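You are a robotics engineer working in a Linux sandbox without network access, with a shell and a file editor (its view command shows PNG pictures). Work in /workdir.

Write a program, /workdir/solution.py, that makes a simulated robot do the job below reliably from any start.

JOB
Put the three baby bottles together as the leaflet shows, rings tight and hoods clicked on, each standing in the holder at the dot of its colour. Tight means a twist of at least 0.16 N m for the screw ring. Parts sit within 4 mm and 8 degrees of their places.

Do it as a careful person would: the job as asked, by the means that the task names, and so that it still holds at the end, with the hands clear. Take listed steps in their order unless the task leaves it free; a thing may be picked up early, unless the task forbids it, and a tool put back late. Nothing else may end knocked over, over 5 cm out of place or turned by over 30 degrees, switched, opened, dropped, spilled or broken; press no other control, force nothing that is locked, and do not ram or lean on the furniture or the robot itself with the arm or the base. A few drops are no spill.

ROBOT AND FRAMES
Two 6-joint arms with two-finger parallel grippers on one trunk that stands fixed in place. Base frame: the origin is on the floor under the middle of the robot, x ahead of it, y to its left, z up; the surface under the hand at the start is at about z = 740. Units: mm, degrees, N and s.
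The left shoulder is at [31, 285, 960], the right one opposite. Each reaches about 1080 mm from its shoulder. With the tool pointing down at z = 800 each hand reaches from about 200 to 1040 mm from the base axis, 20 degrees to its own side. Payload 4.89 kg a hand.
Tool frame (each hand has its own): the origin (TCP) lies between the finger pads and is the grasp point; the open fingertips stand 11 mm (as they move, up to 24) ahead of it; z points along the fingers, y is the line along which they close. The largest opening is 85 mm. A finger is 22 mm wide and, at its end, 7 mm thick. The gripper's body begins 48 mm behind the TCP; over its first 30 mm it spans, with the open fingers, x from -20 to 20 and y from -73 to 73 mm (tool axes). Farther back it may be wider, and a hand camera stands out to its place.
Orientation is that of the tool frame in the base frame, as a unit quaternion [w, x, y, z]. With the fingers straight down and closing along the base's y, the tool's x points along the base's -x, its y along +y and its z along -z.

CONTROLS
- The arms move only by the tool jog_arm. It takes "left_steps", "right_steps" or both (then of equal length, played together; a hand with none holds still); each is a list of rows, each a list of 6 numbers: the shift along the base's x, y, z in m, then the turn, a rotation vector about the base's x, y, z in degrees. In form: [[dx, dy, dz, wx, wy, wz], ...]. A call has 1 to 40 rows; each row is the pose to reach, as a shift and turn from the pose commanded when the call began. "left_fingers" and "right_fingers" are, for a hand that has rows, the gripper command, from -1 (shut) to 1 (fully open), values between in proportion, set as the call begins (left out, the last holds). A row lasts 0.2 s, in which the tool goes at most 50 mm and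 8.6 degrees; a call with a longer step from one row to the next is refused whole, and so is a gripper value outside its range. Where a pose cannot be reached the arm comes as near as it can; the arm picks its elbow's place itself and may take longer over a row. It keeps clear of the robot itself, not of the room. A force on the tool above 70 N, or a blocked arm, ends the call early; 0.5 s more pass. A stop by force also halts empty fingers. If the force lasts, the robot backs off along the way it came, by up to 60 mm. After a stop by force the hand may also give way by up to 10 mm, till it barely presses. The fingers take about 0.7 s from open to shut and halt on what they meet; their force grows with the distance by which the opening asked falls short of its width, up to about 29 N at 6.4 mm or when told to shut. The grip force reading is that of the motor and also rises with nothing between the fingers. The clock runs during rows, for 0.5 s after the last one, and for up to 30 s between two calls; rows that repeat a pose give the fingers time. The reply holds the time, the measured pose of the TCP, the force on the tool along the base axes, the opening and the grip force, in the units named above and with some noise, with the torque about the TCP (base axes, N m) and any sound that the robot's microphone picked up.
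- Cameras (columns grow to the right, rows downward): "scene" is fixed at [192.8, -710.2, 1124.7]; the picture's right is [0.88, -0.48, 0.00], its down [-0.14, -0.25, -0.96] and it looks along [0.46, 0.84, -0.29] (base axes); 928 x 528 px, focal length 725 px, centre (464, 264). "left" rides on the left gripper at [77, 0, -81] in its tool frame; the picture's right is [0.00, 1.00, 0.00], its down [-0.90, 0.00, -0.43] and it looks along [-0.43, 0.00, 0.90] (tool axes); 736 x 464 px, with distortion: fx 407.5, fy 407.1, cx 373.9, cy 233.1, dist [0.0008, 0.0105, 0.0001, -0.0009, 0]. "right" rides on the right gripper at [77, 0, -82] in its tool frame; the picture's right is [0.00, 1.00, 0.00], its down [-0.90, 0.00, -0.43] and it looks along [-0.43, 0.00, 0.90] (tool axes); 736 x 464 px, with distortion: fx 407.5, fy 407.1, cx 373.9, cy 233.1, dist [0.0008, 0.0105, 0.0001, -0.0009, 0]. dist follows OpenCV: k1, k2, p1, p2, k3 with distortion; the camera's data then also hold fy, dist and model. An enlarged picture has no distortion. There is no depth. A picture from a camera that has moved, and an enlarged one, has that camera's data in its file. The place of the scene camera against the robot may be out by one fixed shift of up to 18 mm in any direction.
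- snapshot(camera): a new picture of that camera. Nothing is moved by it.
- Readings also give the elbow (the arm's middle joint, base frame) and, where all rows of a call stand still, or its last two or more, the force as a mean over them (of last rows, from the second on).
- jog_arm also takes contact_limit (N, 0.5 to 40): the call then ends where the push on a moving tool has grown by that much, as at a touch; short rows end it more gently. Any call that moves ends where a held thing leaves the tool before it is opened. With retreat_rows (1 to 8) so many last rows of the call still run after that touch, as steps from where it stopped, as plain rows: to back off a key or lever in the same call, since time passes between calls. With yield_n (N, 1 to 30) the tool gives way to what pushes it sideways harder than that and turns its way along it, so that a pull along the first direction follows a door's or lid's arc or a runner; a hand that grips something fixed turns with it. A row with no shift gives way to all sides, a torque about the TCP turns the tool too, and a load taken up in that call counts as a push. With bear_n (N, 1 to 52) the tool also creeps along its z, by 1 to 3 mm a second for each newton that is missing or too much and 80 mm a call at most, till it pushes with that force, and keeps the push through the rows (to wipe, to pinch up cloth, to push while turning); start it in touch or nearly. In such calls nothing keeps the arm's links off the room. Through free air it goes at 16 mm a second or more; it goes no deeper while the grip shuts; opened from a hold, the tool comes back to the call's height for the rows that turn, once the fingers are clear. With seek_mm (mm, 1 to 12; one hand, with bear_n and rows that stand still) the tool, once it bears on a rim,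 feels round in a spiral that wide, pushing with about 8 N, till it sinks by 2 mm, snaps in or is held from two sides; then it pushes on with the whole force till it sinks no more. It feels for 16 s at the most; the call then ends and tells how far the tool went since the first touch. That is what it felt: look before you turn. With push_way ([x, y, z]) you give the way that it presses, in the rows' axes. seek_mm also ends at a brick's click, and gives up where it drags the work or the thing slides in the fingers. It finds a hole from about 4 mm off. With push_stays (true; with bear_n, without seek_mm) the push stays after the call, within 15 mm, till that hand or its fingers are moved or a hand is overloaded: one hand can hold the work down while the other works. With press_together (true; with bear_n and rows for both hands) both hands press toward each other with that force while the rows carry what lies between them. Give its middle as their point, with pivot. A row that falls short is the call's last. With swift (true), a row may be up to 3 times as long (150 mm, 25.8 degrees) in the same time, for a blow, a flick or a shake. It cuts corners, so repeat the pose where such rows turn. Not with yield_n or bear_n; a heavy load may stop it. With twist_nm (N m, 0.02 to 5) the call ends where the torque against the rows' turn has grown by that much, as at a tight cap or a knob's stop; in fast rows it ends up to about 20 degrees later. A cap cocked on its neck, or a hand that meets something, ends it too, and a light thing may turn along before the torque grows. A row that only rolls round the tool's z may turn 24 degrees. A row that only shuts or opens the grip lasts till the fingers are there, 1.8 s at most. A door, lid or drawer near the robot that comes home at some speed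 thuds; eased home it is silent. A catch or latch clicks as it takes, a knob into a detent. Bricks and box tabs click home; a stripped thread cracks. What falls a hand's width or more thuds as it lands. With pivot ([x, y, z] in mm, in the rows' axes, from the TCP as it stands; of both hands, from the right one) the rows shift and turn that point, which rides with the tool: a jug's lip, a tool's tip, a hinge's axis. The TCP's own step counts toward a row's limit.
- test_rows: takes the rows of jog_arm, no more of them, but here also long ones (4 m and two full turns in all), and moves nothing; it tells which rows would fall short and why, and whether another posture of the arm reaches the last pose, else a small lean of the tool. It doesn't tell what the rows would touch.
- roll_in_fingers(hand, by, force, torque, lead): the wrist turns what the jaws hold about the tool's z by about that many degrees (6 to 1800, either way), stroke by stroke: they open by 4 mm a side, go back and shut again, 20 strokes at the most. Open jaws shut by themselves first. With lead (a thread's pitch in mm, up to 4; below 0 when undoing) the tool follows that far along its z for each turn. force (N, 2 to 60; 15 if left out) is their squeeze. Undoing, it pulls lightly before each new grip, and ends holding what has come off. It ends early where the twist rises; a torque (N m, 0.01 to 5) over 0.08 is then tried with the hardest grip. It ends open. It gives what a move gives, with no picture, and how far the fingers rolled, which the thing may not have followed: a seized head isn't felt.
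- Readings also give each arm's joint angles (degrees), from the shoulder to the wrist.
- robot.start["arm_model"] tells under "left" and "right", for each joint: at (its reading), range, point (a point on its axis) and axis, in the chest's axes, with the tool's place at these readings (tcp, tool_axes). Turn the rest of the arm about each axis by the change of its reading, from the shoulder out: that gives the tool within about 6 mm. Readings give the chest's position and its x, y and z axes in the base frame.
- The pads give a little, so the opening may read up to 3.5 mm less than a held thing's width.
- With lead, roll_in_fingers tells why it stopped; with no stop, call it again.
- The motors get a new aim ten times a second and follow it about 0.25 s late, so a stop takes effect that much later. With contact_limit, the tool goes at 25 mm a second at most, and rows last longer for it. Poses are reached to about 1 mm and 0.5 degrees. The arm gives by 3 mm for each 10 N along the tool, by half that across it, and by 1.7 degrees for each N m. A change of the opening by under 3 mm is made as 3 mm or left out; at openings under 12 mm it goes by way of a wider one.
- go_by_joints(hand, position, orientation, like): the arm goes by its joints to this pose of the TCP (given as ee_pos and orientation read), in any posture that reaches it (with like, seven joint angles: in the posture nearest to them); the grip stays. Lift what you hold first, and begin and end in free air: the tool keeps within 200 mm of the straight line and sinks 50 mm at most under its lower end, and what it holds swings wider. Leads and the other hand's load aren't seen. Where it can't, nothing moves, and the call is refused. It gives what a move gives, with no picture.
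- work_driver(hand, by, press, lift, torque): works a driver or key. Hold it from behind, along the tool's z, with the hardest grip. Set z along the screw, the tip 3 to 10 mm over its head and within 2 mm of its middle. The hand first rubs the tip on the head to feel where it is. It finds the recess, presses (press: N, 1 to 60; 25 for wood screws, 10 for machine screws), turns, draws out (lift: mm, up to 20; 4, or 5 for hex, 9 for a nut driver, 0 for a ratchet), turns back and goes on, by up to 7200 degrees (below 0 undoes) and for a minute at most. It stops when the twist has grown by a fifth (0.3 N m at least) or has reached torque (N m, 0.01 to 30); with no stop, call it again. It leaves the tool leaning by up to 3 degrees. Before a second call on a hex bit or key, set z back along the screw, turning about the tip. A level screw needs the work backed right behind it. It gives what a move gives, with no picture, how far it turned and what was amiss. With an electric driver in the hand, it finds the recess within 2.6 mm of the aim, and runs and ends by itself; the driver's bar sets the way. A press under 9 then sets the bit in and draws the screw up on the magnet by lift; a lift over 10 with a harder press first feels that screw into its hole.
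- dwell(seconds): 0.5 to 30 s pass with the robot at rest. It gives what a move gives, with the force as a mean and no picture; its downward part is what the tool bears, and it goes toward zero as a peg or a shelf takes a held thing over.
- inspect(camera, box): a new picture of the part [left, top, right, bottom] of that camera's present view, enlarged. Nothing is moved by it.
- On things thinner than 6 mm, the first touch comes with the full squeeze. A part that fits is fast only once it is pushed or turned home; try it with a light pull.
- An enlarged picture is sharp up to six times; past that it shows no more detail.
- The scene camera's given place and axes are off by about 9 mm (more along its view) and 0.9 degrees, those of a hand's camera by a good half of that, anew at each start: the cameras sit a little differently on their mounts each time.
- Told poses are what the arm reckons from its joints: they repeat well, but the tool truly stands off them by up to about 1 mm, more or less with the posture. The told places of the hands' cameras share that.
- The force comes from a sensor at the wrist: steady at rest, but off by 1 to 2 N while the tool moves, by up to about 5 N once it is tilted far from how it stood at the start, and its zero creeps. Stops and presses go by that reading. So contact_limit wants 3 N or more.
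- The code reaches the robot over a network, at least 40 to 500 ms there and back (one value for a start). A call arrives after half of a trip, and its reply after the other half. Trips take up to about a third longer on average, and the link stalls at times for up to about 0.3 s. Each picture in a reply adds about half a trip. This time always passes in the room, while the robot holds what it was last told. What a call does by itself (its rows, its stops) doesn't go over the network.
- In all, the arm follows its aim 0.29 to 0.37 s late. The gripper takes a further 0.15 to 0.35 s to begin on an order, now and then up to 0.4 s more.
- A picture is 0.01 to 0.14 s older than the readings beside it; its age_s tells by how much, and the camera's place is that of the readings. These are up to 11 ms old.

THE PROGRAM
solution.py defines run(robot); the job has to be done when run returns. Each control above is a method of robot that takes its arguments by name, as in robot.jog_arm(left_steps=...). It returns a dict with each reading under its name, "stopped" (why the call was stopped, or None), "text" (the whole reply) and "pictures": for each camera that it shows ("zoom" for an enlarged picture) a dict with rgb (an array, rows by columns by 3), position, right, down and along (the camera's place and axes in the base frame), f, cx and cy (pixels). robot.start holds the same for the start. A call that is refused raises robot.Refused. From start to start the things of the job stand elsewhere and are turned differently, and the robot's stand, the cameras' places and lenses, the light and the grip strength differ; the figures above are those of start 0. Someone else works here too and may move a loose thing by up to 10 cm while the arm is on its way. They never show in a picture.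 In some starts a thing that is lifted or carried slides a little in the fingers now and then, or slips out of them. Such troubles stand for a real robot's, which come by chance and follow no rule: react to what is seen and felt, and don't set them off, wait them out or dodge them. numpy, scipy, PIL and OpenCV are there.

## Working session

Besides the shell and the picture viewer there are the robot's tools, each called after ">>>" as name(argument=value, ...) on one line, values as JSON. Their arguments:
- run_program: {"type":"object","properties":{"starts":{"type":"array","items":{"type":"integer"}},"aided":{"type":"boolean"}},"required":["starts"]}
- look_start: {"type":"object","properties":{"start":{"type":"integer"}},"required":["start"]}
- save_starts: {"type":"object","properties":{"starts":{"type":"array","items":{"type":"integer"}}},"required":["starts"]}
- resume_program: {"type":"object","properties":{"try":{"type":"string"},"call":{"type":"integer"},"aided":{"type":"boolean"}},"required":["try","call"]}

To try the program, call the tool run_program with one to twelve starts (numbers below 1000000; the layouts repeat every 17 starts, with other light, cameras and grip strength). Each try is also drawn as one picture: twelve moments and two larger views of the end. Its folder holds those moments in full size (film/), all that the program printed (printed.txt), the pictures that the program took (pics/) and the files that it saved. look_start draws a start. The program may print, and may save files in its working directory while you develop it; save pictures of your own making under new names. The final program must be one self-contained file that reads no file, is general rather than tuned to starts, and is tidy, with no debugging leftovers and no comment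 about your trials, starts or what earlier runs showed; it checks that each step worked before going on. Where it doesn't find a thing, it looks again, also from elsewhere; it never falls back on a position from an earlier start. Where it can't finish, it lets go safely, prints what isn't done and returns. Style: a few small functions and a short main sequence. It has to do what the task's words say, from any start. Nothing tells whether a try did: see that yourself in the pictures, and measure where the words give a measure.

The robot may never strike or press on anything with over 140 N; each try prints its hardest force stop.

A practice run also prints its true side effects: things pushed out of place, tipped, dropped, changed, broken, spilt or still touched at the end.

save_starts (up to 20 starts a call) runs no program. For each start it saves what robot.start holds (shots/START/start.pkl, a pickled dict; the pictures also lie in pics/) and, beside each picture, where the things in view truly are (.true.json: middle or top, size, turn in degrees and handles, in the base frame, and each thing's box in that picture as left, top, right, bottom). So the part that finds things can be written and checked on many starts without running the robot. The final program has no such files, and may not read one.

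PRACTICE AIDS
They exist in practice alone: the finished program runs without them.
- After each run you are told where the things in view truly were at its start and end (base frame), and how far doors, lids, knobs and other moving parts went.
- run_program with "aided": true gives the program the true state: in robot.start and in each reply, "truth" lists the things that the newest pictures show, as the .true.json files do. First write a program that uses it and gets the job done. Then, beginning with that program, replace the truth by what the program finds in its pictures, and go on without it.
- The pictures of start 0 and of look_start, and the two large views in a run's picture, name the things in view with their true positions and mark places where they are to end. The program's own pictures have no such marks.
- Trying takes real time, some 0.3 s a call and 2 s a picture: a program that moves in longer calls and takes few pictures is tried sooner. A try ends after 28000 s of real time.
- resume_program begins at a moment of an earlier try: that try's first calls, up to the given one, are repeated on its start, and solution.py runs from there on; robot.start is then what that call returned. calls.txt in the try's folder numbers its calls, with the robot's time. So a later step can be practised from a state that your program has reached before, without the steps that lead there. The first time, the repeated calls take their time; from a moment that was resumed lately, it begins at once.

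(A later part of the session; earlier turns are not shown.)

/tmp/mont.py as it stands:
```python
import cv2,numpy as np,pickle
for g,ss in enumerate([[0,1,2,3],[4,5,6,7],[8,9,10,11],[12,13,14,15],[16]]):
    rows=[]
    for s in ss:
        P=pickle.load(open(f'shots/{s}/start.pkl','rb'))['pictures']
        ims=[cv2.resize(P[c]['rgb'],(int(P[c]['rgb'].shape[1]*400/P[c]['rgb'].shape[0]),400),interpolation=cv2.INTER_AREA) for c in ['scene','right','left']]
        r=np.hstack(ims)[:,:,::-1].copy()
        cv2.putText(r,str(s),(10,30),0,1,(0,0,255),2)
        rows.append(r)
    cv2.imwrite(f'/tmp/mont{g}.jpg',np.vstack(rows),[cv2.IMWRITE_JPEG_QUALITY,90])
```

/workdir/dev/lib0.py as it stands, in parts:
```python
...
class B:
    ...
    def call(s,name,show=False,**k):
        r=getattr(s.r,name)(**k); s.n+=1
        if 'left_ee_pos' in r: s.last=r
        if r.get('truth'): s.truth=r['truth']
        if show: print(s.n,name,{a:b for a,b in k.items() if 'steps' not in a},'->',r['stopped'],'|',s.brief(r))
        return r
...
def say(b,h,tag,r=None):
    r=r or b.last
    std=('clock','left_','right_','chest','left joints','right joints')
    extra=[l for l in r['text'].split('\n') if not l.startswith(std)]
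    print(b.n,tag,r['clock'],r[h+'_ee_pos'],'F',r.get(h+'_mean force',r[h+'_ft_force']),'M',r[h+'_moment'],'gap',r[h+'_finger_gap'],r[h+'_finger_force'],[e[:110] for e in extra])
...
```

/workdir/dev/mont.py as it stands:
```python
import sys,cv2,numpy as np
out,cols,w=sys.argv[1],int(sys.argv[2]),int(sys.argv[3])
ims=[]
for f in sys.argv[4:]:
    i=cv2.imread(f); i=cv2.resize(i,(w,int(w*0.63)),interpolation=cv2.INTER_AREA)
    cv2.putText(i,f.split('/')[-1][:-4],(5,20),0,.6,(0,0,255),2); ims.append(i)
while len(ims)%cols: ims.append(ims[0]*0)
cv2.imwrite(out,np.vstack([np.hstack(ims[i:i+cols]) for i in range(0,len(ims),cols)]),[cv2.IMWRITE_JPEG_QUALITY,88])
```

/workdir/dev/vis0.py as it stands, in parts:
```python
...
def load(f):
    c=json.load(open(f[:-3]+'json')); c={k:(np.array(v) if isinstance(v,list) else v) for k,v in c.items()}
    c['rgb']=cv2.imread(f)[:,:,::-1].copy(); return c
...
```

View /workdir/start0/pics/000_scene.png

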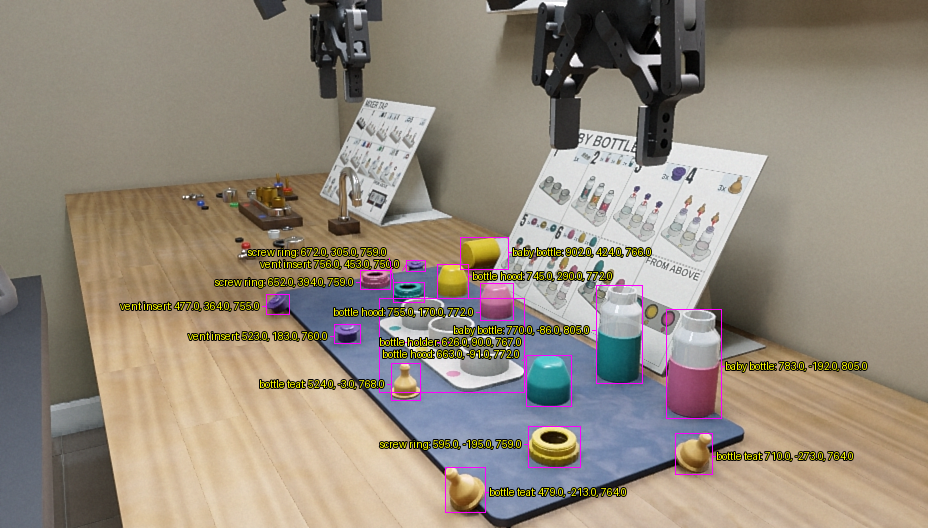

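```bash
cd /workdir; ls shots/0 shots/0/pics; python3 - <<'E'
import json,glob,pickle
d=pickle.load(open('runs/011_start0/data.pkl','rb'))
for t in d['truth']: print(t)
print(d['start'].keys())
print(d['start']['arm_model'])
print(json.load(open('shots/0/pics/000_scene.true.json'))[:2] if glob.glob('shots/0/pics/000_scene.true.json') else '')
E
```

```text
shots/0:
pics
start.pkl

shots/0/pics:
000_left.json
000_left.png
000_left.true.json
000_right.json
000_right.png
000_right.true.json
000_scene.json
000_scene.png
000_scene.true.json
{'name': 'bottle holder', 'centre': [626.0, 90.0, 767.0], 'size': [262.0, 96.0, 34.0], 'yaw': -90.0, 'tilt': 0, 'foot_top_z': [750.0, 784.0]}
{'name': 'baby bottle', 'centre': [770.0, -86.0, 805.0], 'size': [52.0, 52.0, 110.0], 'yaw': -132.0, 'tilt': 0, 'foot_top_z': [750.0, 860.0]}
{'name': 'vent insert', 'centre': [756.0, 453.0, 750.0], 'size': [34.0, 34.0, 20.0], 'yaw': -101.0, 'tilt': 0, 'foot_top_z': [740.0, 760.0]}
{'name': 'bottle teat', 'centre': [479.0, -213.0, 764.0], 'size': [34.0, 34.0, 36.0], 'yaw': 156.0, 'tilt': 32, 'foot_top_z': [737.0, 791.0]}
{'name': 'baby bottle', 'centre': [902.0, 424.0, 766.0], 'size': [52.0, 52.0, 110.0], 'yaw': -90.0, 'tilt': 90, 'foot_top_z': [732.0, 800.0]}
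{'name': 'vent insert', 'centre': [477.0, 364.0, 755.0], 'size': [34.0, 34.0, 20.0], 'yaw': -49.0, 'tilt': 29, 'foot_top_z': [734.0, 775.0]}
{'name': 'bottle teat', 'centre': [524.0, -3.0, 768.0], 'size': [34.0, 34.0, 36.0], 'yaw': -111.0, 'tilt': 0, 'foot_top_z': [750.0, 786.0]}
{'name': 'baby bottle', 'centre': [783.0, -192.0, 805.0], 'size': [52.0, 52.0, 110.0], 'yaw': -153.0, 'tilt': 0, 'foot_top_z': [750.0, 860.0]}
{'name': 'vent insert', 'centre': [523.0, 183.0, 760.0], 'size': [34.0, 34.0, 20.0], 'yaw': 25.0, 'tilt': 0, 'foot_top_z': [750.0, 770.0]}
{'name': 'bottle teat', 'centre': [710.0, -273.0, 764.0], 'size': [34.0, 34.0, 36.0], 'yaw': -101.0, 'tilt': 26, 'foot_top_z': [739.0, 788.0]}
{'name': 'screw ring', 'centre': [672.0, 305.0, 759.0], 'size': [50.0, 50.0, 18.0], 'yaw': -52.0, 'tilt': 0, 'foot_top_z': [750.0, 768.0]}
{'name': 'bottle hood', 'centre': [663.0, -91.0, 772.0], 'size': [50.0, 50.0, 45.0], 'yaw': 25.0, 'tilt': 0, 'foot_top_z': [750.0, 795.0]}
{'name': 'screw ring', 'centre': [595.0, -195.0, 759.0], 'size': [50.0, 50.0, 18.0], 'yaw': 28.0, 'tilt': 0, 'foot_top_z': [750.0, 768.0]}
{'name': 'bottle hood', 'centre': [745.0, 290.0, 772.0], 'size': [50.0, 50.0, 45.0], 'yaw': -90.0, 'tilt': 0, 'foot_top_z': [750.0, 795.0]}
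{'name': 'screw ring', 'centre': [652.0, 394.0, 759.0], 'size': [50.0, 50.0, 18.0], 'yaw': -104.0, 'tilt': 0, 'foot_top_z': [750.0, 768.0]}
{'name': 'bottle hood', 'centre': [755.0, 170.0, 772.0], 'size': [50.0, 50.0, 45.0], 'yaw': 81.0, 'tilt': 0, 'foot_top_z': [750.0, 795.0]}
dict_keys(['stopped', 'text', 'clock', 'left_ee_pos', 'left_orientation', 'left_ft_force', 'left_moment', 'left_finger_gap', 'left_finger_force', 'left_joint angles', 'left_elbow', 'right_ee_pos', 'right_orientation', 'right_ft_force', 'right_moment', 'right_finger_gap', 'right_finger_force', 'right_joint angles', 'right_elbow', 'chest position', 'chest axes', 'truth', 'pictures', 'arm_model'])
{'left': {'at': [12.05, 2.94, 0.0, 95.86, 98.83, 89.99, 12.04], 'range': [[-170.0, 170.0], [-95.0, 112.0], [0.0, 0.0], [2.0, 164.0], [-66.0, 273.0], [-170.0, 170.0], [-175.0, 175.0]], 'point': [[60.0, 420.0, 0.0], [31.2, 285.0, 0.0], [31.2, 285.0, 0.0], [79.9, 408.6, 424.4], [458.7, 327.7, 364.4], [432.2, 203.5, 364.4], [530.1, 182.6, 264.5]], 'axis': [[0.0, 0.0, -1.0], [0.2087, 0.978, 0.0], [0.0, 0.0, 0.0], [0.2087, 0.978, 0.0], [-0.2087, -0.978, 0.0], [0.978, -0.2087, 0.0004], [-0.0004, 0.0002, 1.0]], 'slides': [False, False, False, False, False, False, False], 'tcp': [530.1, 182.6, 122.4], 'tool_axes': [[-1.0, 0.0001, -0.0004], [0.0001, 1.0, -0.0002], [0.0004, -0.0002, -1.0]]}, 'right': {'at': [-2.95, -1.29, 0.0, 101.93, 100.63, 90.0, -2.94], 'range': [[-170.0, 170.0], [-95.0, 112.0], [0.0, 0.0], [2.0, 164.0], [-66.0, 273.0], [-170.0, 170.0], [-175.0, 175.0]], 'point': [[60.0, -420.0, 0.0], [67.1, -282.2, 0.0], [67.1, -282.2, 0.0], [50.8, -412.5, 424.9], [435.6, -432.3, 352.5], [442.1, -305.5, 352.5], [541.9, -310.6, 252.5]], 'axis': [[0.0, 0.0, 1.0], [0.0514, 0.9987, 0.0], [0.0, 0.0, 0.0], [0.0514, 0.9987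, 0.0], [-0.0514, -0.9987, 0.0], [-0.9987, 0.0514, 0.0002], [-0.0002, 0.0, -1.0]], 'slides': [False, False, False, False, False, False, False], 'tcp': [541.9, -310.6, 110.4], 'tool_axes': [[-1.0, 0.0, 0.0002], [0.0, 1.0, 0.0], [-0.0002, 0.0, -1.0]]}}Traceback (most recent call last):
  File "<stdin>", line 6, in <module>
KeyError: slice(None, 2, None)
```

```bash
cd /workdir; mkdir -p tmp; python3 - <<'E'
import pickle,cv2,numpy as np
d=pickle.load(open('runs/011_start5/data.pkl','rb'))
ims=[l['pic']['rgb'] for l in d['log'] if l['tag']=='survey']
rows=[np.hstack(ims[i:i+2]) for i in range(0,8,2)]
cv2.imwrite('tmp/a.jpg',np.vstack(rows)[:,:,::-1],[1,88])
E
```

```text
(no output)
```

View /workdir/tmp/a.jpg

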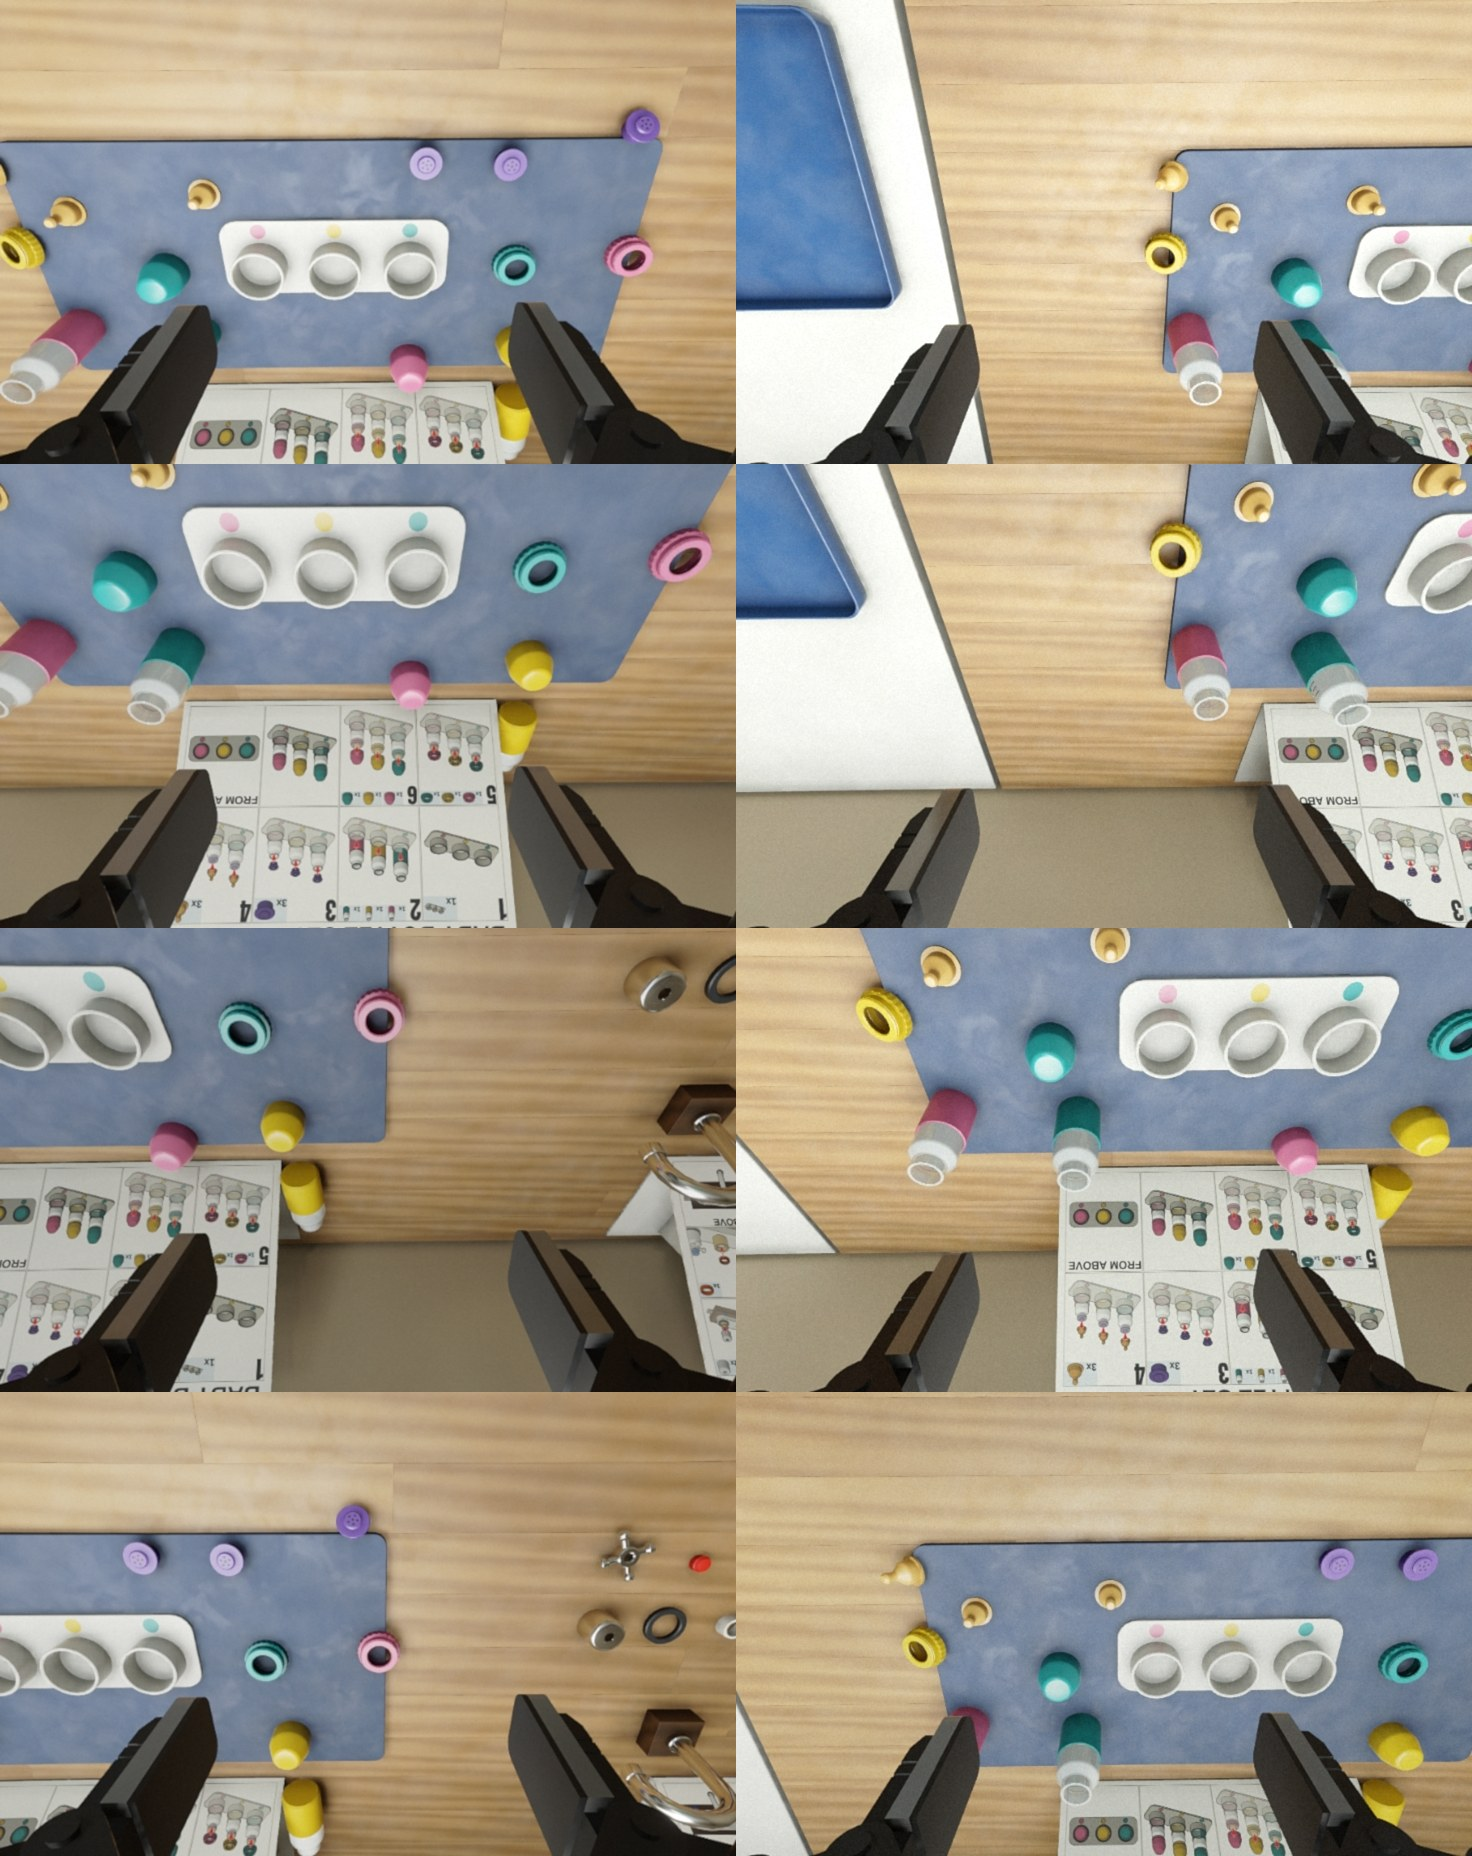

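```bash
cd /workdir; for r in 006_start8 007_start8; do echo == $r; cut -c1-190 runs/$r/printed.txt | tail -45; done; cut -c1-150 runs/007_start8/calls.txt | tail -30
```

```text
== 006_start8
[690.  236.6 767. ]
bottle holder [677.0, 151.0, 767.0] 0
baby bottle [767.0, -32.0, 805.0] 0
vent insert [633.0, 441.0, 760.0] 0
bottle teat [609.0, -87.0, 768.0] 0
baby bottle [825.0, 473.0, 805.0] 0
vent insert [562.0, 99.0, 760.0] 0
bottle teat [550.0, -212.0, 763.0] 20
baby bottle [801.0, -129.0, 805.0] 0
vent insert [596.0, 383.0, 760.0] 0
bottle teat [538.0, -97.0, 768.0] 0
screw ring [722.0, 333.0, 759.0] 0
bottle hood [688.0, -49.0, 772.0] 0
screw ring [614.0, -167.0, 759.0] 0
bottle hood [804.0, 346.0, 772.0] 0
screw ring [741.0, 462.0, 759.0] 0
bottle hood [789.0, 185.0, 772.0] 0
5 at 7.9 [766.9, -31.7, 828.1] F [-0.4, -0.1, 0.2] M [0.01, -0.06, 0.01] gap 72.0 0.2 None []
6 grip 10.1 [766.8, -31.9, 829.5] F [-0.36, -0.97, 2.97] M [0.05, 0.05, 0.01] gap 48.4 26.7 None []
7 lift 11.6 [766.8, -31.9, 977.9] F [-0.4, -0.1, -0.7] M [0.01, -0.05, -0.02] gap 48.4 26.8 None []
10 over 15.4 [690.7, 236.3, 868.2] F [-0.24, 0.12, -0.49] M [0.02, -0.05, 0.01] gap 48.4 26.5 None []
12 jog_arm {'contact_limit': 6} -> stopped in row 2 (right hand): the force on the tool changed by as much as was asked; the commanded pose now lies on the row's line, as far along as the to
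12 down 17.8 [689.5, 236.2, 835.5] F [-0.4, -0.2, 0.8] M [0.01, -0.08, -0.02] gap 48.4 26.3 stopped in row 2 (right hand): the force on the tool changed by as much as was asked; the commande
13 seek 35.2 [692.4, 237.0, 835.6] F [-0.64, -0.18, 7.56] M [0.07, -0.08, 0.02] gap 48.4 27.2 None ['the right tool went since the first touch: [2.9, 0.6, -0.1]']
14 dwell 36.3 [692.4, 236.9, 835.6] F [-1.52, 2.81, 7.84] M [0.05, -0.13, 0.01] gap 48.4 26.7 None []
17 twist 40.5 [692.9, 236.2, 835.3] F [0.2, 1.4, 7.8] M [0.02, 0.0, 0.04] gap 48.4 26.4 None []
18 dwell 41.6 [692.8, 236.1, 835.3] F [0.35, 1.22, 7.32] M [0.01, -0.03, -0.01] gap 48.4 26.7 None []
[{'name': 'bottle holder', 'centre': [677.0, 152.0, 767.0], 'size': [262.0, 96.0, 34.0], 'yaw': -93.0, 'tilt': 0, 'foot_top_z': [750.0, 784.0]}, {'name': 'baby bottle', 'centre': [692.0, 237
== 007_start8
4 at 55.0 [562.2, 98.6, 784.5] F [-0.5, 0.0, 0.4] M [-0.02, -0.06, 0.0] gap 56.9 0.1 []
5 grip 56.5 [562.2, 98.6, 784.6] F [-0.76, 0.13, 0.44] M [-0.03, -0.09, -0.01] gap 33.7 26.8 []
6 lift 58.1 [561.8, 99.0, 929.7] F [-0.1, -0.1, -0.1] M [0.01, 0.0, -0.01] gap 33.7 26.8 []
   err [ 4.2   4.5  -7.45]
   err [ 3.2   3.8  -5.05]
   err [ 3.    3.6  -2.85]
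13 down 64.8 [691.3, 236.0, 887.2] F [-0.2, 0.2, 0.7] M [0.0, -0.02, 0.0] gap 33.7 26.7 ['stopped in row 1 (right hand): the force on the tool changed by as much as was asked; the commanded 
16 open 66.3 [691.3, 236.0, 887.2] F [-0.08, 0.08, 0.13] M [-0.03, -0.02, 0.0] gap 50.4 0.1 []
    [('baby bottle', [692.0, 237.0, 811.0], 0, -118.0), ('vent insert', [691.0, 237.0, 862.0], 0, -100.0)]
21 touch 71.2 [690.0, 235.2, 895.5] F [-0.4, -0.2, 0.5] M [0.01, -0.02, 0.01] gap 0.0 19.8 ['stopped in row 1 (right hand): the force on the tool changed by as much as was asked; the command
22 press 73.5 [689.9, 235.3, 895.2] F [-0.97, -0.57, 16.51] M [-0.02, -0.01, -0.01] gap 0.0 16.8 []
    [('baby bottle', [692.0, 237.0, 811.0], 0, -118.0), ('vent insert', [691.0, 237.0, 862.0], 0, -100.0)]
28 at 83.0 [609.3, -86.9, 778.7] F [-0.5, -0.3, 0.4] M [0.03, -0.06, -0.01] gap 47.5 0.1 []
29 grip 84.5 [609.4, -87.0, 778.7] F [-0.29, -0.19, 0.37] M [0.02, -0.01, -0.01] gap 18.4 27.0 []
30 lift 86.0 [608.7, -87.4, 949.9] F [-0.4, 0.2, 0.0] M [-0.04, -0.06, -0.02] gap 18.0 27.0 []
   err [  3.5   11.4  -21.66]
   err [  3.3    7.   -10.06]
   err [ 2.5   4.8  -4.66]
37 down 93.3 [689.5, 234.3, 900.6] F [-0.5, -0.2, 1.4] M [0.01, -0.05, -0.01] gap 18.0 26.6 ['stopped in row 1 (right hand): the force on the tool changed by as much as was asked; the comman
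38 press 95.6 [689.8, 234.7, 900.5] F [-0.96, -0.81, 9.83] M [0.09, -0.04, -0.01] gap 18.0 26.7 []
41 open 98.2 [689.6, 234.5, 900.6] F [-0.53, -0.26, 0.48] M [0.02, -0.09, -0.01] gap 49.7 0.1 []
    [('baby bottle', [692.0, 238.0, 811.0], 0, -118.0), ('bottle teat', [686.0, 233.0, 888.0], 10, -148.0), ('vent insert', [692.0, 237.0, 862.0], 0, -100.0)]
49 at 109.8 [722.3, 333.3, 772.6] F [0.4, -0.3, -0.2] M [0.05, 0.06, 0.02] gap 72.4 0.1 []
50 grip 112.9 [723.0, 332.8, 772.8] F [0.42, -0.34, -0.15] M [0.01, 0.01, 0.01] gap 49.7 26.7 []
51 lift 114.7 [721.3, 332.7, 980.2] F [-0.3, 0.0, -0.7] M [0.0, -0.04, 0.01] gap 49.7 26.8 []
   err [-0.3  0.  -0.1]
56 down 120.5 [693.1, 237.2, 883.0] F [0.6, 0.6, 1.5] M [-0.05, 0.04, 0.02] gap 49.7 27.0 ['stopped in row 2 (left hand): the force on the tool changed by as much as was asked; the commanded
    [('baby bottle', [693.0, 237.0, 811.0], 0, -118.0), ('vent insert', [692.0, 237.0, 862.0], 0, -100.0), ('screw ring', [693.0, 237.0, 870.0], 0, -115.0)]
52 86.0 s jog_arm
53 86.1 s snapshot
54 88.7 s jog_arm
55 89.9 s jog_arm
56 90.8 s jog_arm
57 91.7 s jog_arm
58 91.8 s snapshot
59 93.3 s jog_arm
60 95.6 s jog_arm
61 95.7 s snapshot
62 95.8 s inspect
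63 98.2 s jog_arm
64 99.2 s jog_arm
65 99.2 s snapshot
66 101.8 s jog_arm
67 103.3 s jog_arm
68 104.3 s jog_arm
69 106.7 s jog_arm
70 108.5 s jog_arm
71 109.8 s jog_arm
72 112.9 s jog_arm
73 114.7 s jog_arm
74 114.7 s snapshot
75 116.1 s jog_arm
76 117.4 s jog_arm
77 117.5 s snapshot
78 120.5 s jog_arm
79 120.6 s snapshot
80 120.7 s inspect
81 120.8 s snapshot
```

```bash
cd /workdir; cat runs/006_start8/calls.txt | head -30; cat dev/lib0.py > solution.py; cat >> solution.py <<'E'
def run(robot):
    b=B(robot); h='right'
    say(b,h,'start')
    for F,s in ((10,1),(18,-1),(18,1),(24,-1)):
        for k in range(2):
            rows=[[0,0,0,0,0,s*3.*i] for i in range(1,9)]
            r=b.call('jog_arm',right_steps=rows,bear_n=F); say(b,h,'F%d'%F)
E
```

```text
1 1.9 s jog_arm
2 2.9 s jog_arm
3 5.0 s jog_arm
4 6.3 s jog_arm
5 7.9 s jog_arm
6 10.1 s jog_arm
7 11.6 s jog_arm
8 11.7 s snapshot
9 13.7 s jog_arm
10 15.4 s jog_arm
11 15.4 s snapshot
12 17.8 s jog_arm
13 35.2 s jog_arm
14 36.3 s dwell
15 36.4 s snapshot
16 36.5 s inspect
17 40.5 s jog_arm
18 41.6 s dwell
19 43.6 s jog_arm
20 44.8 s jog_arm
21 44.9 s snapshot
22 48.7 s jog_arm
```

>>> resume_program(try="006_start8", call=14, aided=true)

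```text
start 8: the program ran to its end; ended at 55 s after 8 calls; force stops 0; side effects: baby bottle0 is still touched; picture: runs/013_start8/film.png
truly, at the start (base frame, mm): bottle holder middle [677.0, 151.0, 767.0], turned -92.0 degrees; baby bottle middle [767.0, -32.0, 805.0], turned -98.0 degrees; vent insert middle [633.0, 441.0, 760.0], turned -130.0 degrees; bottle teat middle [609.0, -87.0, 768.0], turned -146.0 degrees; baby bottle middle [825.0, 473.0, 805.0], turned 52.0 degrees; vent insert middle [562.0, 99.0, 760.0], turned -99.0 degrees; bottle teat middle [550.0, -212.0, 763.0], turned 133.0 degrees; baby bottle middle [801.0, -129.0, 805.0], turned -43.0 degrees; vent insert middle [596.0, 383.0, 760.0], turned 132.0 degrees; bottle teat middle [538.0, -97.0, 768.0], turned -158.0 degrees; screw ring middle [722.0, 333.0, 759.0], turned -115.0 degrees; bottle hood middle [688.0, -49.0, 772.0], turned -92.0 degrees; screw ring middle [614.0, -167.0, 759.0], turned 178.0 degrees; bottle hood middle [804.0, 346.0, 772.0], turned -92.0 degrees; screw ring middle [741.0, 462.0, 759.0], turned -123.0 degrees; bottle hood middle [789.0, 185.0, 772.0], turned 83.0 degrees
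truly, at the end (base frame, mm): bottle holder middle [679.0, 152.0, 767.0], turned -92.0 degrees; baby bottle middle [692.0, 237.0, 811.0], turned -98.0 degrees; vent insert middle [633.0, 441.0, 760.0], turned -130.0 degrees; bottle teat middle [609.0, -87.0, 768.0], turned -146.0 degrees; baby bottle middle [825.0, 473.0, 805.0], turned 52.0 degrees; vent insert middle [562.0, 99.0, 760.0], turned -99.0 degrees; bottle teat middle [550.0, -212.0, 763.0], turned 133.0 degrees; baby bottle middle [801.0, -129.0, 805.0], turned -43.0 degrees; vent insert middle [596.0, 383.0, 760.0], turned 132.0 degrees; bottle teat middle [538.0, -97.0, 768.0], turned -158.0 degrees; screw ring middle [722.0, 333.0, 759.0], turned -115.0 degrees; bottle hood middle [688.0, -49.0, 772.0], turned -92.0 degrees; screw ring middle [614.0, -167.0, 759.0], turned 178.0 degrees; bottle hood middle [804.0, 346.0, 772.0], turned -92.0 degrees; screw ring middle [741.0, 462.0, 759.0], turned -123.0 degrees; bottle hood middle [789.0, 185.0, 772.0], turned 83.0 degrees
0 start 36.3 [692.2, 236.9, 835.6] F [-1.52, 2.81, 7.84] M [0.05, -0.13, 0.01] gap 48.4 27.0 []
1 F10 38.7 [693.2, 236.1, 835.3] F [-0.3, 1.3, 9.7] M [0.04, -0.11, -0.12] gap 48.4 26.4 []
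2 F10 41.0 [693.3, 235.6, 835.3] F [-0.4, -0.1, 10.8] M [-0.02, 0.03, -0.13] gap 48.4 26.9 []
3 F18 43.3 [693.3, 235.9, 835.2] F [-1.1, -0.1, 18.9] M [-0.01, -0.01, 0.13] gap 48.4 26.8 []
4 F18 45.7 [693.7, 236.0, 835.2] F [0.3, -0.9, 17.9] M [-0.07, -0.14, 0.22] gap 48.4 27.1 []
5 F18 48.0 [693.4, 235.8, 835.2] F [-0.2, 0.4, 14.3] M [0.1, -0.08, -0.12] gap 48.4 26.6 []
6 F18 50.3 [693.6, 236.0, 835.2] F [-0.9, -0.1, 18.5] M [0.09, -0.03, -0.15] gap 48.4 26.1 []
7 F24 52.7 [693.7, 236.4, 835.2] F [-0.9, -0.4, 24.4] M [-0.12, -0.06, 0.2] gap 48.4 26.6 []
8 F24 55.0 [692.6, 236.3, 835.0] F [-0.7, 0.0, 24.2] M [-0.25, -0.08, 0.28] gap 48.4 26.9 []
```

```bash
cd /workdir
cat > dev/data.py <<'E'
import pickle,glob,numpy as np
RUNS={int(f.split('start')[1].split('/')[0]):f for f in sorted(glob.glob('/workdir/runs/01[12]_start*/data.pkl'))}
def load(s): return pickle.load(open(RUNS[s],'rb'))
E
python3 - <<'E'
import sys; sys.path.insert(0,'dev')
from data import *; from vis0 import *
import cv2
tiles=[]
for s in RUNS:
    d=load(s)
    for h in ('left','right'):
        H=np.zeros((200,200))
        for l in d['log']:
            if l['hand']!=h or l['tag'] not in('survey','cal'): continue
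            L=np.log(cv2.GaussianBlur(l['pic']['rgb'].astype(np.float32),(0,0),1.2)+8)
            ok=L.max(2)>np.log(70)
            a=(L[...,0]-L[...,1])[ok]; b=(L[...,2]-L[...,1])[ok]
            H+=np.histogram2d(b,a,200,[[-2,1],[-2,1]])[0]
        im=cv2.applyColorMap(np.clip(np.log1p(H)*25,0,255).astype(np.uint8),cv2.COLORMAP_JET)
        im=cv2.resize(im,(300,300))
        cv2.line(im,(200,0),(200,300),(255,255,255),1); cv2.line(im,(0,200),(300,200),(255,255,255),1)
        cv2.putText(im,f'{s} {h}',(5,15),0,.5,(255,255,255)); tiles.append(im)
cv2.imwrite('tmp/a.png',np.vstack([np.hstack(tiles[i:i+5]) for i in range(0,20,5)]))
E
```

```text
Traceback (most recent call last):
  File "<stdin>", line 6, in <module>
  File "/workdir/dev/vis0.py", line 4, in load
    c=json.load(open(f[:-3]+'json')); c={k:(np.array(v) if isinstance(v,list) else v) for k,v in c.items()}
                     ~^^^^^
TypeError: 'int' object is not subscriptable
```

View /workdir/tmp/a.png

```text
The path /workdir/tmp/a.png does not exist. Please provide a valid path.
```

```bash
cd /workdir; cat > tmp/h.py <<'E'
import sys; sys.path.insert(0,'dev')
from data import *
import cv2
tiles=[]
for s in RUNS:
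    d=load(s)
    for h in ('left','right'):
        H=np.zeros((200,200))
        for l in d['log']:
            if l['hand']!=h or l['tag'] not in('survey','cal'): continue
            L=np.log(cv2.GaussianBlur(l['pic']['rgb'].astype(np.float32),(0,0),1.2)+8)
            ok=L.max(2)>np.log(70)
            a=(L[...,0]-L[...,1])[ok]; b=(L[...,2]-L[...,1])[ok]
            H+=np.histogram2d(b,a,200,[[-2,1],[-2,1]])[0]
        im=cv2.applyColorMap(np.clip(np.log1p(H)*25,0,255).astype(np.uint8),cv2.COLORMAP_JET)
        im=cv2.resize(im,(300,300))
        cv2.line(im,(200,0),(200,300),(255,255,255),1); cv2.line(im,(0,200),(300,200),(255,255,255),1)
        cv2.putText(im,f'{s} {h}',(5,15),0,.5,(255,255,255)); tiles.append(im)
cv2.imwrite('tmp/a.png',np.vstack([np.hstack(tiles[i:i+5]) for i in range(0,20,5)]))
E
python3 tmp/h.py
```

```text
(no output)
```

View /workdir/tmp/a.png

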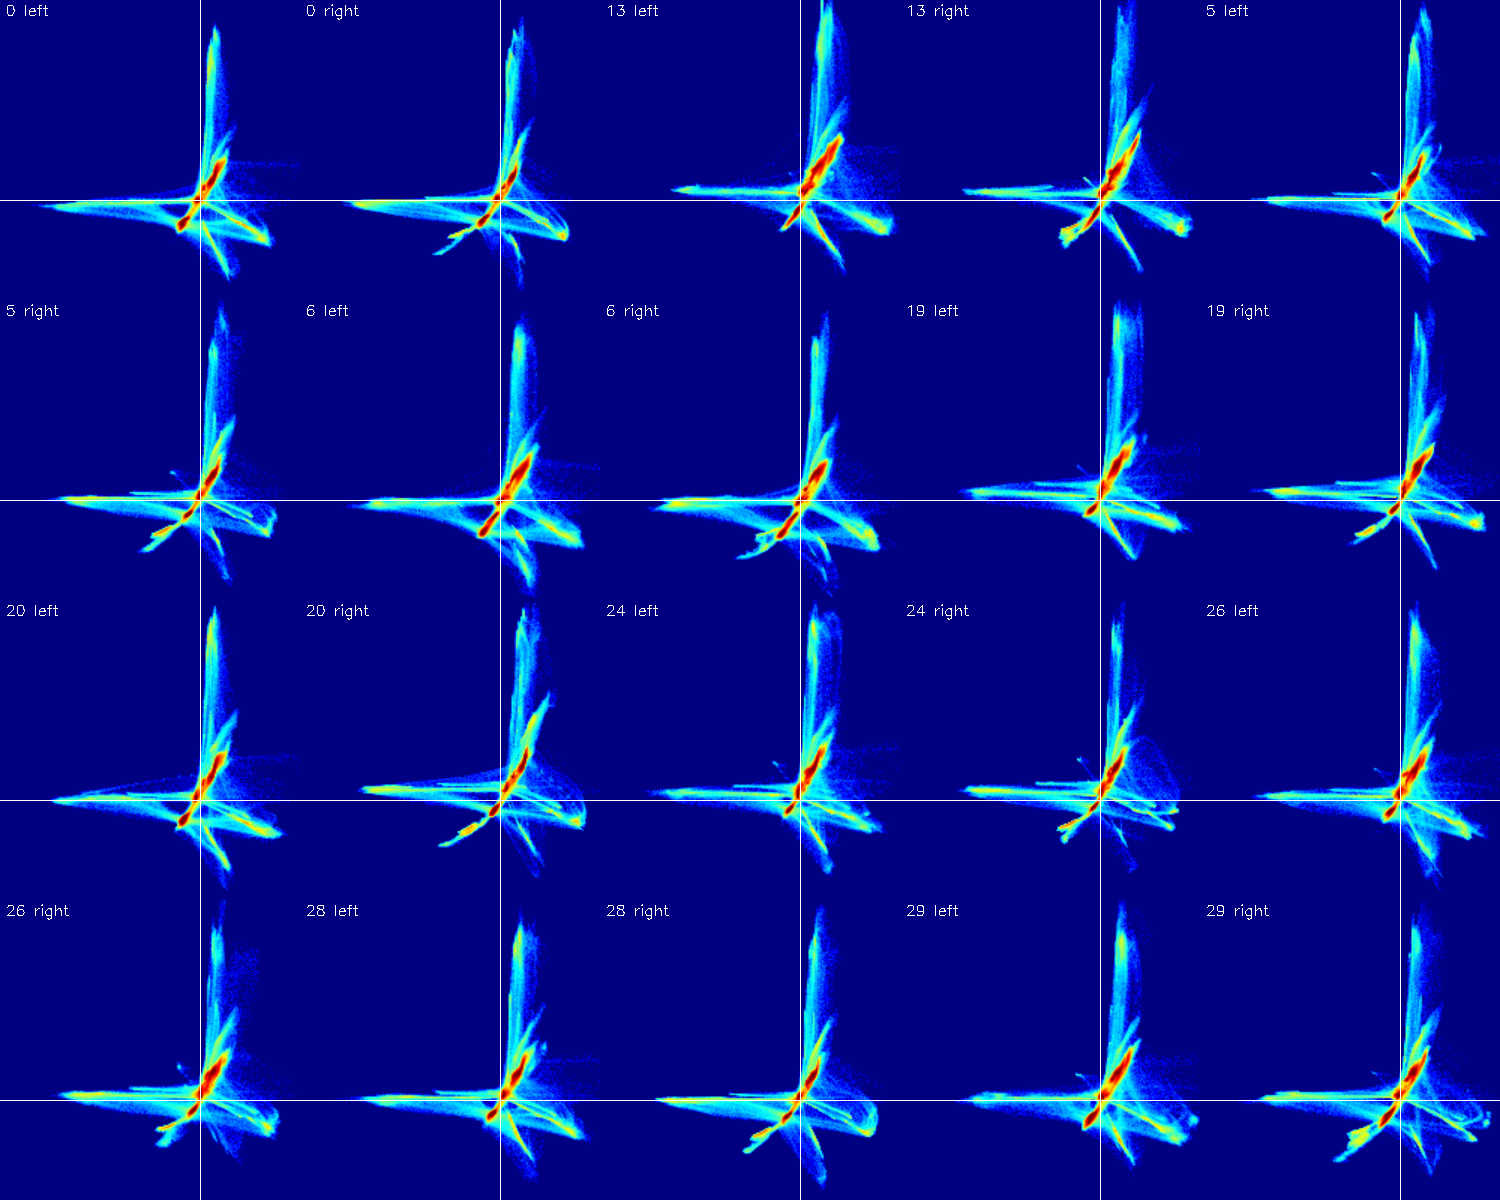

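```bash
cd /workdir; cat > tmp/h.py <<'E'
import sys; sys.path.insert(0,'dev')
from data import *
import cv2
tiles=[]
for s in RUNS:
    d=load(s); n=0
    for l in d['log']:
        if not isinstance(l['tag'],dict) or l['tag']['name']!='bottle teat': continue
        if l['tag']['tilt']==0 and s not in (5,20): continue
        if n>=2: continue
        n+=1
        rgb=l['pic']['rgb']
        L=np.log(cv2.GaussianBlur(rgb.astype(np.float32),(0,0),2)+8)
        a=(L[...,0]-L[...,1]); b=(L[...,2]-L[...,1])
        t=-b-1.5*a
        g=cv2.cvtColor(np.clip(t*500+60,0,255).astype(np.uint8),cv2.COLOR_GRAY2BGR)
        h,w=t.shape; c=lambda im:cv2.resize(im[:,max(0,w//2-h//2):w//2+h//2],(190,190),interpolation=cv2.INTER_AREA)
        im=np.hstack([c(rgb[:,:,::-1]),c(g)]); cv2.putText(im,f'{s} {l["tag"]["tilt"]}',(5,15),0,.5,(255,255,255)); tiles.append(im)
while len(tiles)%4: tiles.append(tiles[0]*0)
cv2.imwrite('tmp/a.jpg',np.vstack([np.hstack(tiles[i:i+4]) for i in range(0,len(tiles),4)]))
print(rgb.shape,l['pic']['f'])
E
python3 tmp/h.py
```

```text
(461, 736, 3) 1137.3
```

View /workdir/tmp/a.jpg

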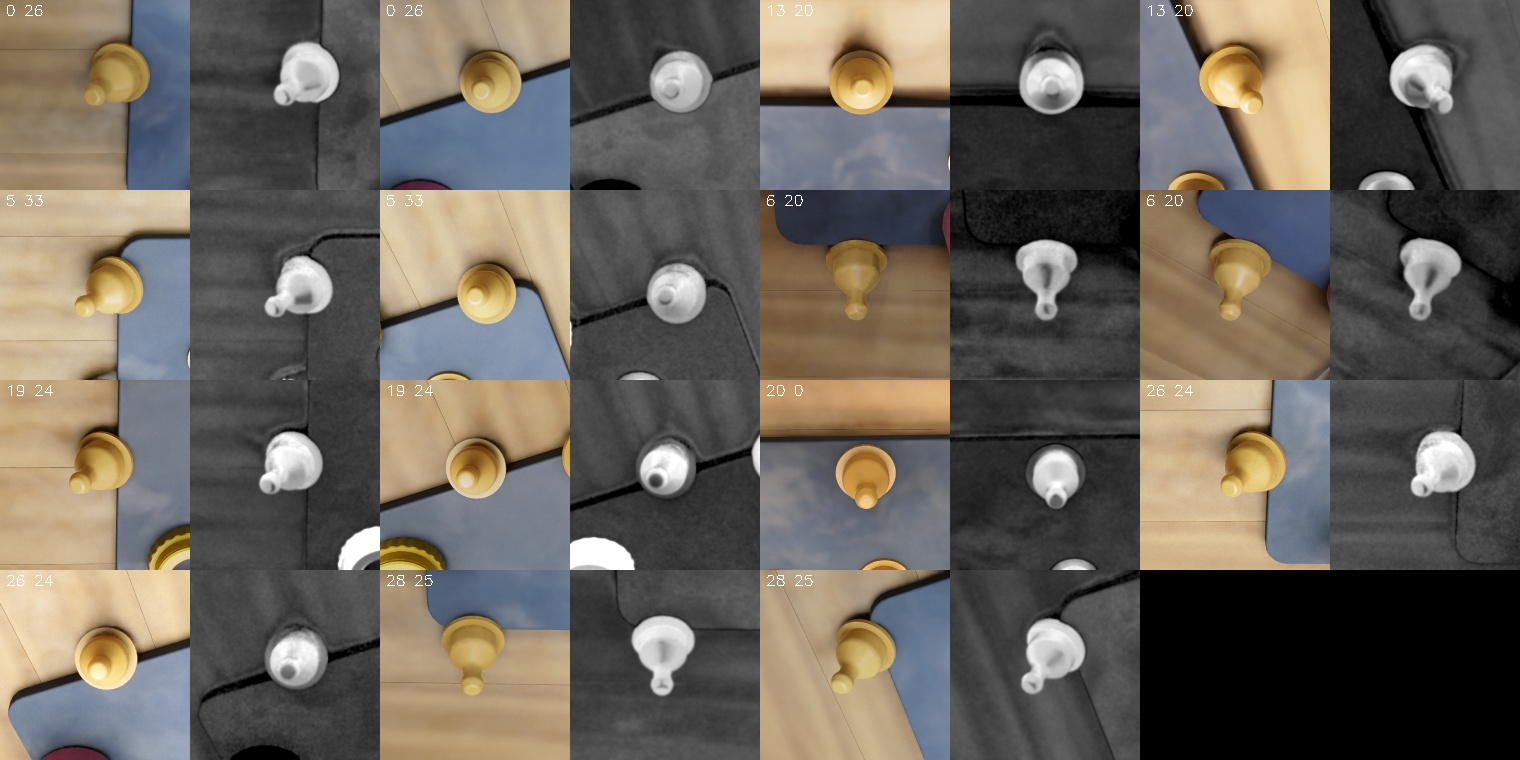

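```bash
cd /workdir; python3 - <<'E'
import pickle,numpy as np
for s in range(17):
    d=pickle.load(open(f'shots/{s}/start.pkl','rb'))
    p=d['pictures']['left']
    print(s,d['chest position'],d['left_ee_pos'],d['right_ee_pos'],d['left_orientation'],round(p['f'],1),p['rgb'].shape,np.round(d['pictures']['scene']['position']))
print({k:v for k,v in p.items() if k!='rgb'})
d=pickle.load(open('runs/011_start0/data.pkl','rb'))
z=[l for l in d['log'] if isinstance(l['tag'],dict)][0]
print({k:v for k,v in z['pic'].items() if k!='rgb'}, z['pose'])
E
python3 dev/mont.py tmp/a.jpg 3 500 runs/003_start0/pics/016_zoom.png runs/003_start0/pics/020_zoom.png runs/004_start0/pics/004_zoom.png runs/004_start0/pics/008_zoom.png runs/004_start0/pics/011_zoom.png runs/004_start0/pics/013_zoom.png
```

```text
0 [-0.1, 0.1, 960.1] [530.2, 182.7, 1082.4] [542.1, -310.6, 1070.4] [0.0, 0.0, 1.0, 0.0] 407.5 (464, 736, 3) [ 193. -710. 1125.]
1 [0.1, 0.1, 960.0] [547.8, 118.1, 1076.0] [575.6, -399.2, 1069.3] [0.0, 0.0, 1.0, -0.001] 407.5 (464, 736, 3) [ 130. -686. 1238.]
2 [-0.1, -0.2, 959.9] [537.7, 158.8, 1019.8] [568.9, -333.9, 1018.9] [0.0, 0.0, 1.0, 0.0] 407.5 (464, 736, 3) [ -92. 1111. 1215.]
3 [0.1, 0.1, 960.0] [685.3, 365.9, 1015.4] [707.2, -321.7, 994.1] [0.0, 0.0, 1.0, 0.0] 407.5 (464, 736, 3) [ 342.  892. 1277.]
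4 [0.1, -0.0, 959.9] [599.4, 267.3, 1069.1] [629.7, -305.8, 1033.4] [0.0, -0.001, 1.0, 0.0] 407.5 (464, 736, 3) [  45.  771. 1048.]
5 [-0.0, 0.1, 959.8] [639.3, 203.8, 1090.7] [601.8, -229.3, 1007.6] [0.001, 0.0, 1.0, 0.0] 407.5 (464, 736, 3) [ -83. 1129. 1125.]
6 [-0.0, -0.0, 959.9] [643.6, 233.1, 992.4] [561.4, -271.4, 1075.1] [-0.001, 0.0, 1.0, 0.0] 407.5 (464, 736, 3) [-138. -861. 1325.]
7 [-0.1, 0.1, 960.0] [651.9, 275.2, 1043.8] [686.7, -204.0, 1009.6] [0.001, -0.001, 1.0, 0.0] 407.5 (464, 736, 3) [ 228.  911. 1251.]
8 [-0.0, -0.1, 959.9] [512.8, 226.2, 1072.2] [532.8, -175.2, 1017.3] [0.0, -0.001, 1.0, -0.001] 407.5 (464, 736, 3) [  51.  718. 1255.]
9 [0.2, -0.0, 960.2] [698.0, 311.5, 1036.6] [632.7, -236.9, 1084.6] [0.0, 0.0, 1.0, 0.0] 407.5 (464, 736, 3) [ 224. -630. 1216.]
10 [0.0, -0.0, 959.9] [637.4, 257.8, 1096.3] [687.6, -281.5, 1009.2] [0.0, 0.0, 1.0, 0.0] 407.5 (464, 736, 3) [ 304. -687. 1136.]
11 [-0.1, 0.1, 960.1] [531.6, 177.1, 1055.3] [654.1, -241.4, 1072.6] [0.0, 0.0, 1.0, 0.0] 407.5 (464, 736, 3) [ 253. -659. 1146.]
12 [0.1, -0.1, 959.8] [521.3, 207.2, 1096.7] [661.5, -298.9, 1073.6] [0.001, -0.001, 1.0, -0.001] 407.5 (464, 736, 3) [ 253. -758. 1206.]
13 [-0.0, -0.1, 960.0] [528.3, 285.8, 1049.7] [528.1, -187.4, 1086.6] [0.0, 0.0, 1.0, 0.0] 407.5 (464, 736, 3) [  32.  878. 1060.]
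14 [0.1, 0.1, 960.0] [552.0, 96.4, 1038.8] [622.1, -429.0, 1090.6] [0.0, 0.0, 1.0, 0.0] 407.5 (464, 736, 3) [   61. -1089.  1141.]
15 [-0.0, 0.0, 959.8] [528.2, 189.8, 1036.7] [565.7, -327.5, 1026.0] [0.0, 0.0, 1.0, 0.0] 407.5 (464, 736, 3) [ 199. -706. 1075.]
16 [0.2, 0.3, 960.0] [700.4, 352.9, 1030.7] [528.1, -187.8, 1049.4] [0.0, 0.0, 1.0, 0.0] 407.5 (464, 736, 3) [  57. -608. 1065.]
{'position': array([ 623.6,  353.4, 1112.6]), 'right': array([-4.e-04,  1.e+00, -6.e-04]), 'down': array([9.032e-01, 7.000e-04, 4.293e-01]), 'along': array([ 4.293e-01, -4.000e-04, -9.032e-01]), 'f': 407.5, 'cx': 373.9, 'cy': 233.1, 'fy': 407.1, 'dist': array([ 0.0008,  0.0105,  0.0001, -0.0009,  0.    ]), 'model': 'radial', 'age_s': 0.043}
{'position': array([ 613.3, -273. ,  971.5]), 'right': array([-0.0037,  1.    ,  0.0022]), 'down': array([0.9021, 0.0023, 0.4316]), 'along': array([ 0.4316,  0.0036, -0.9021]), 'f': 1053.6, 'cx': 378.9, 'cy': 238.2, 'age_s': 0.119} (array([ 690. , -272.8,  889.4]), array([[-9.99982000e-01, -5.99989200e-03, -1.79996760e-05],
       [-5.99989200e-03,  9.99964001e-01,  5.99989200e-03],
       [-1.79996760e-05,  5.99989200e-03, -9.99982000e-01]]))
```

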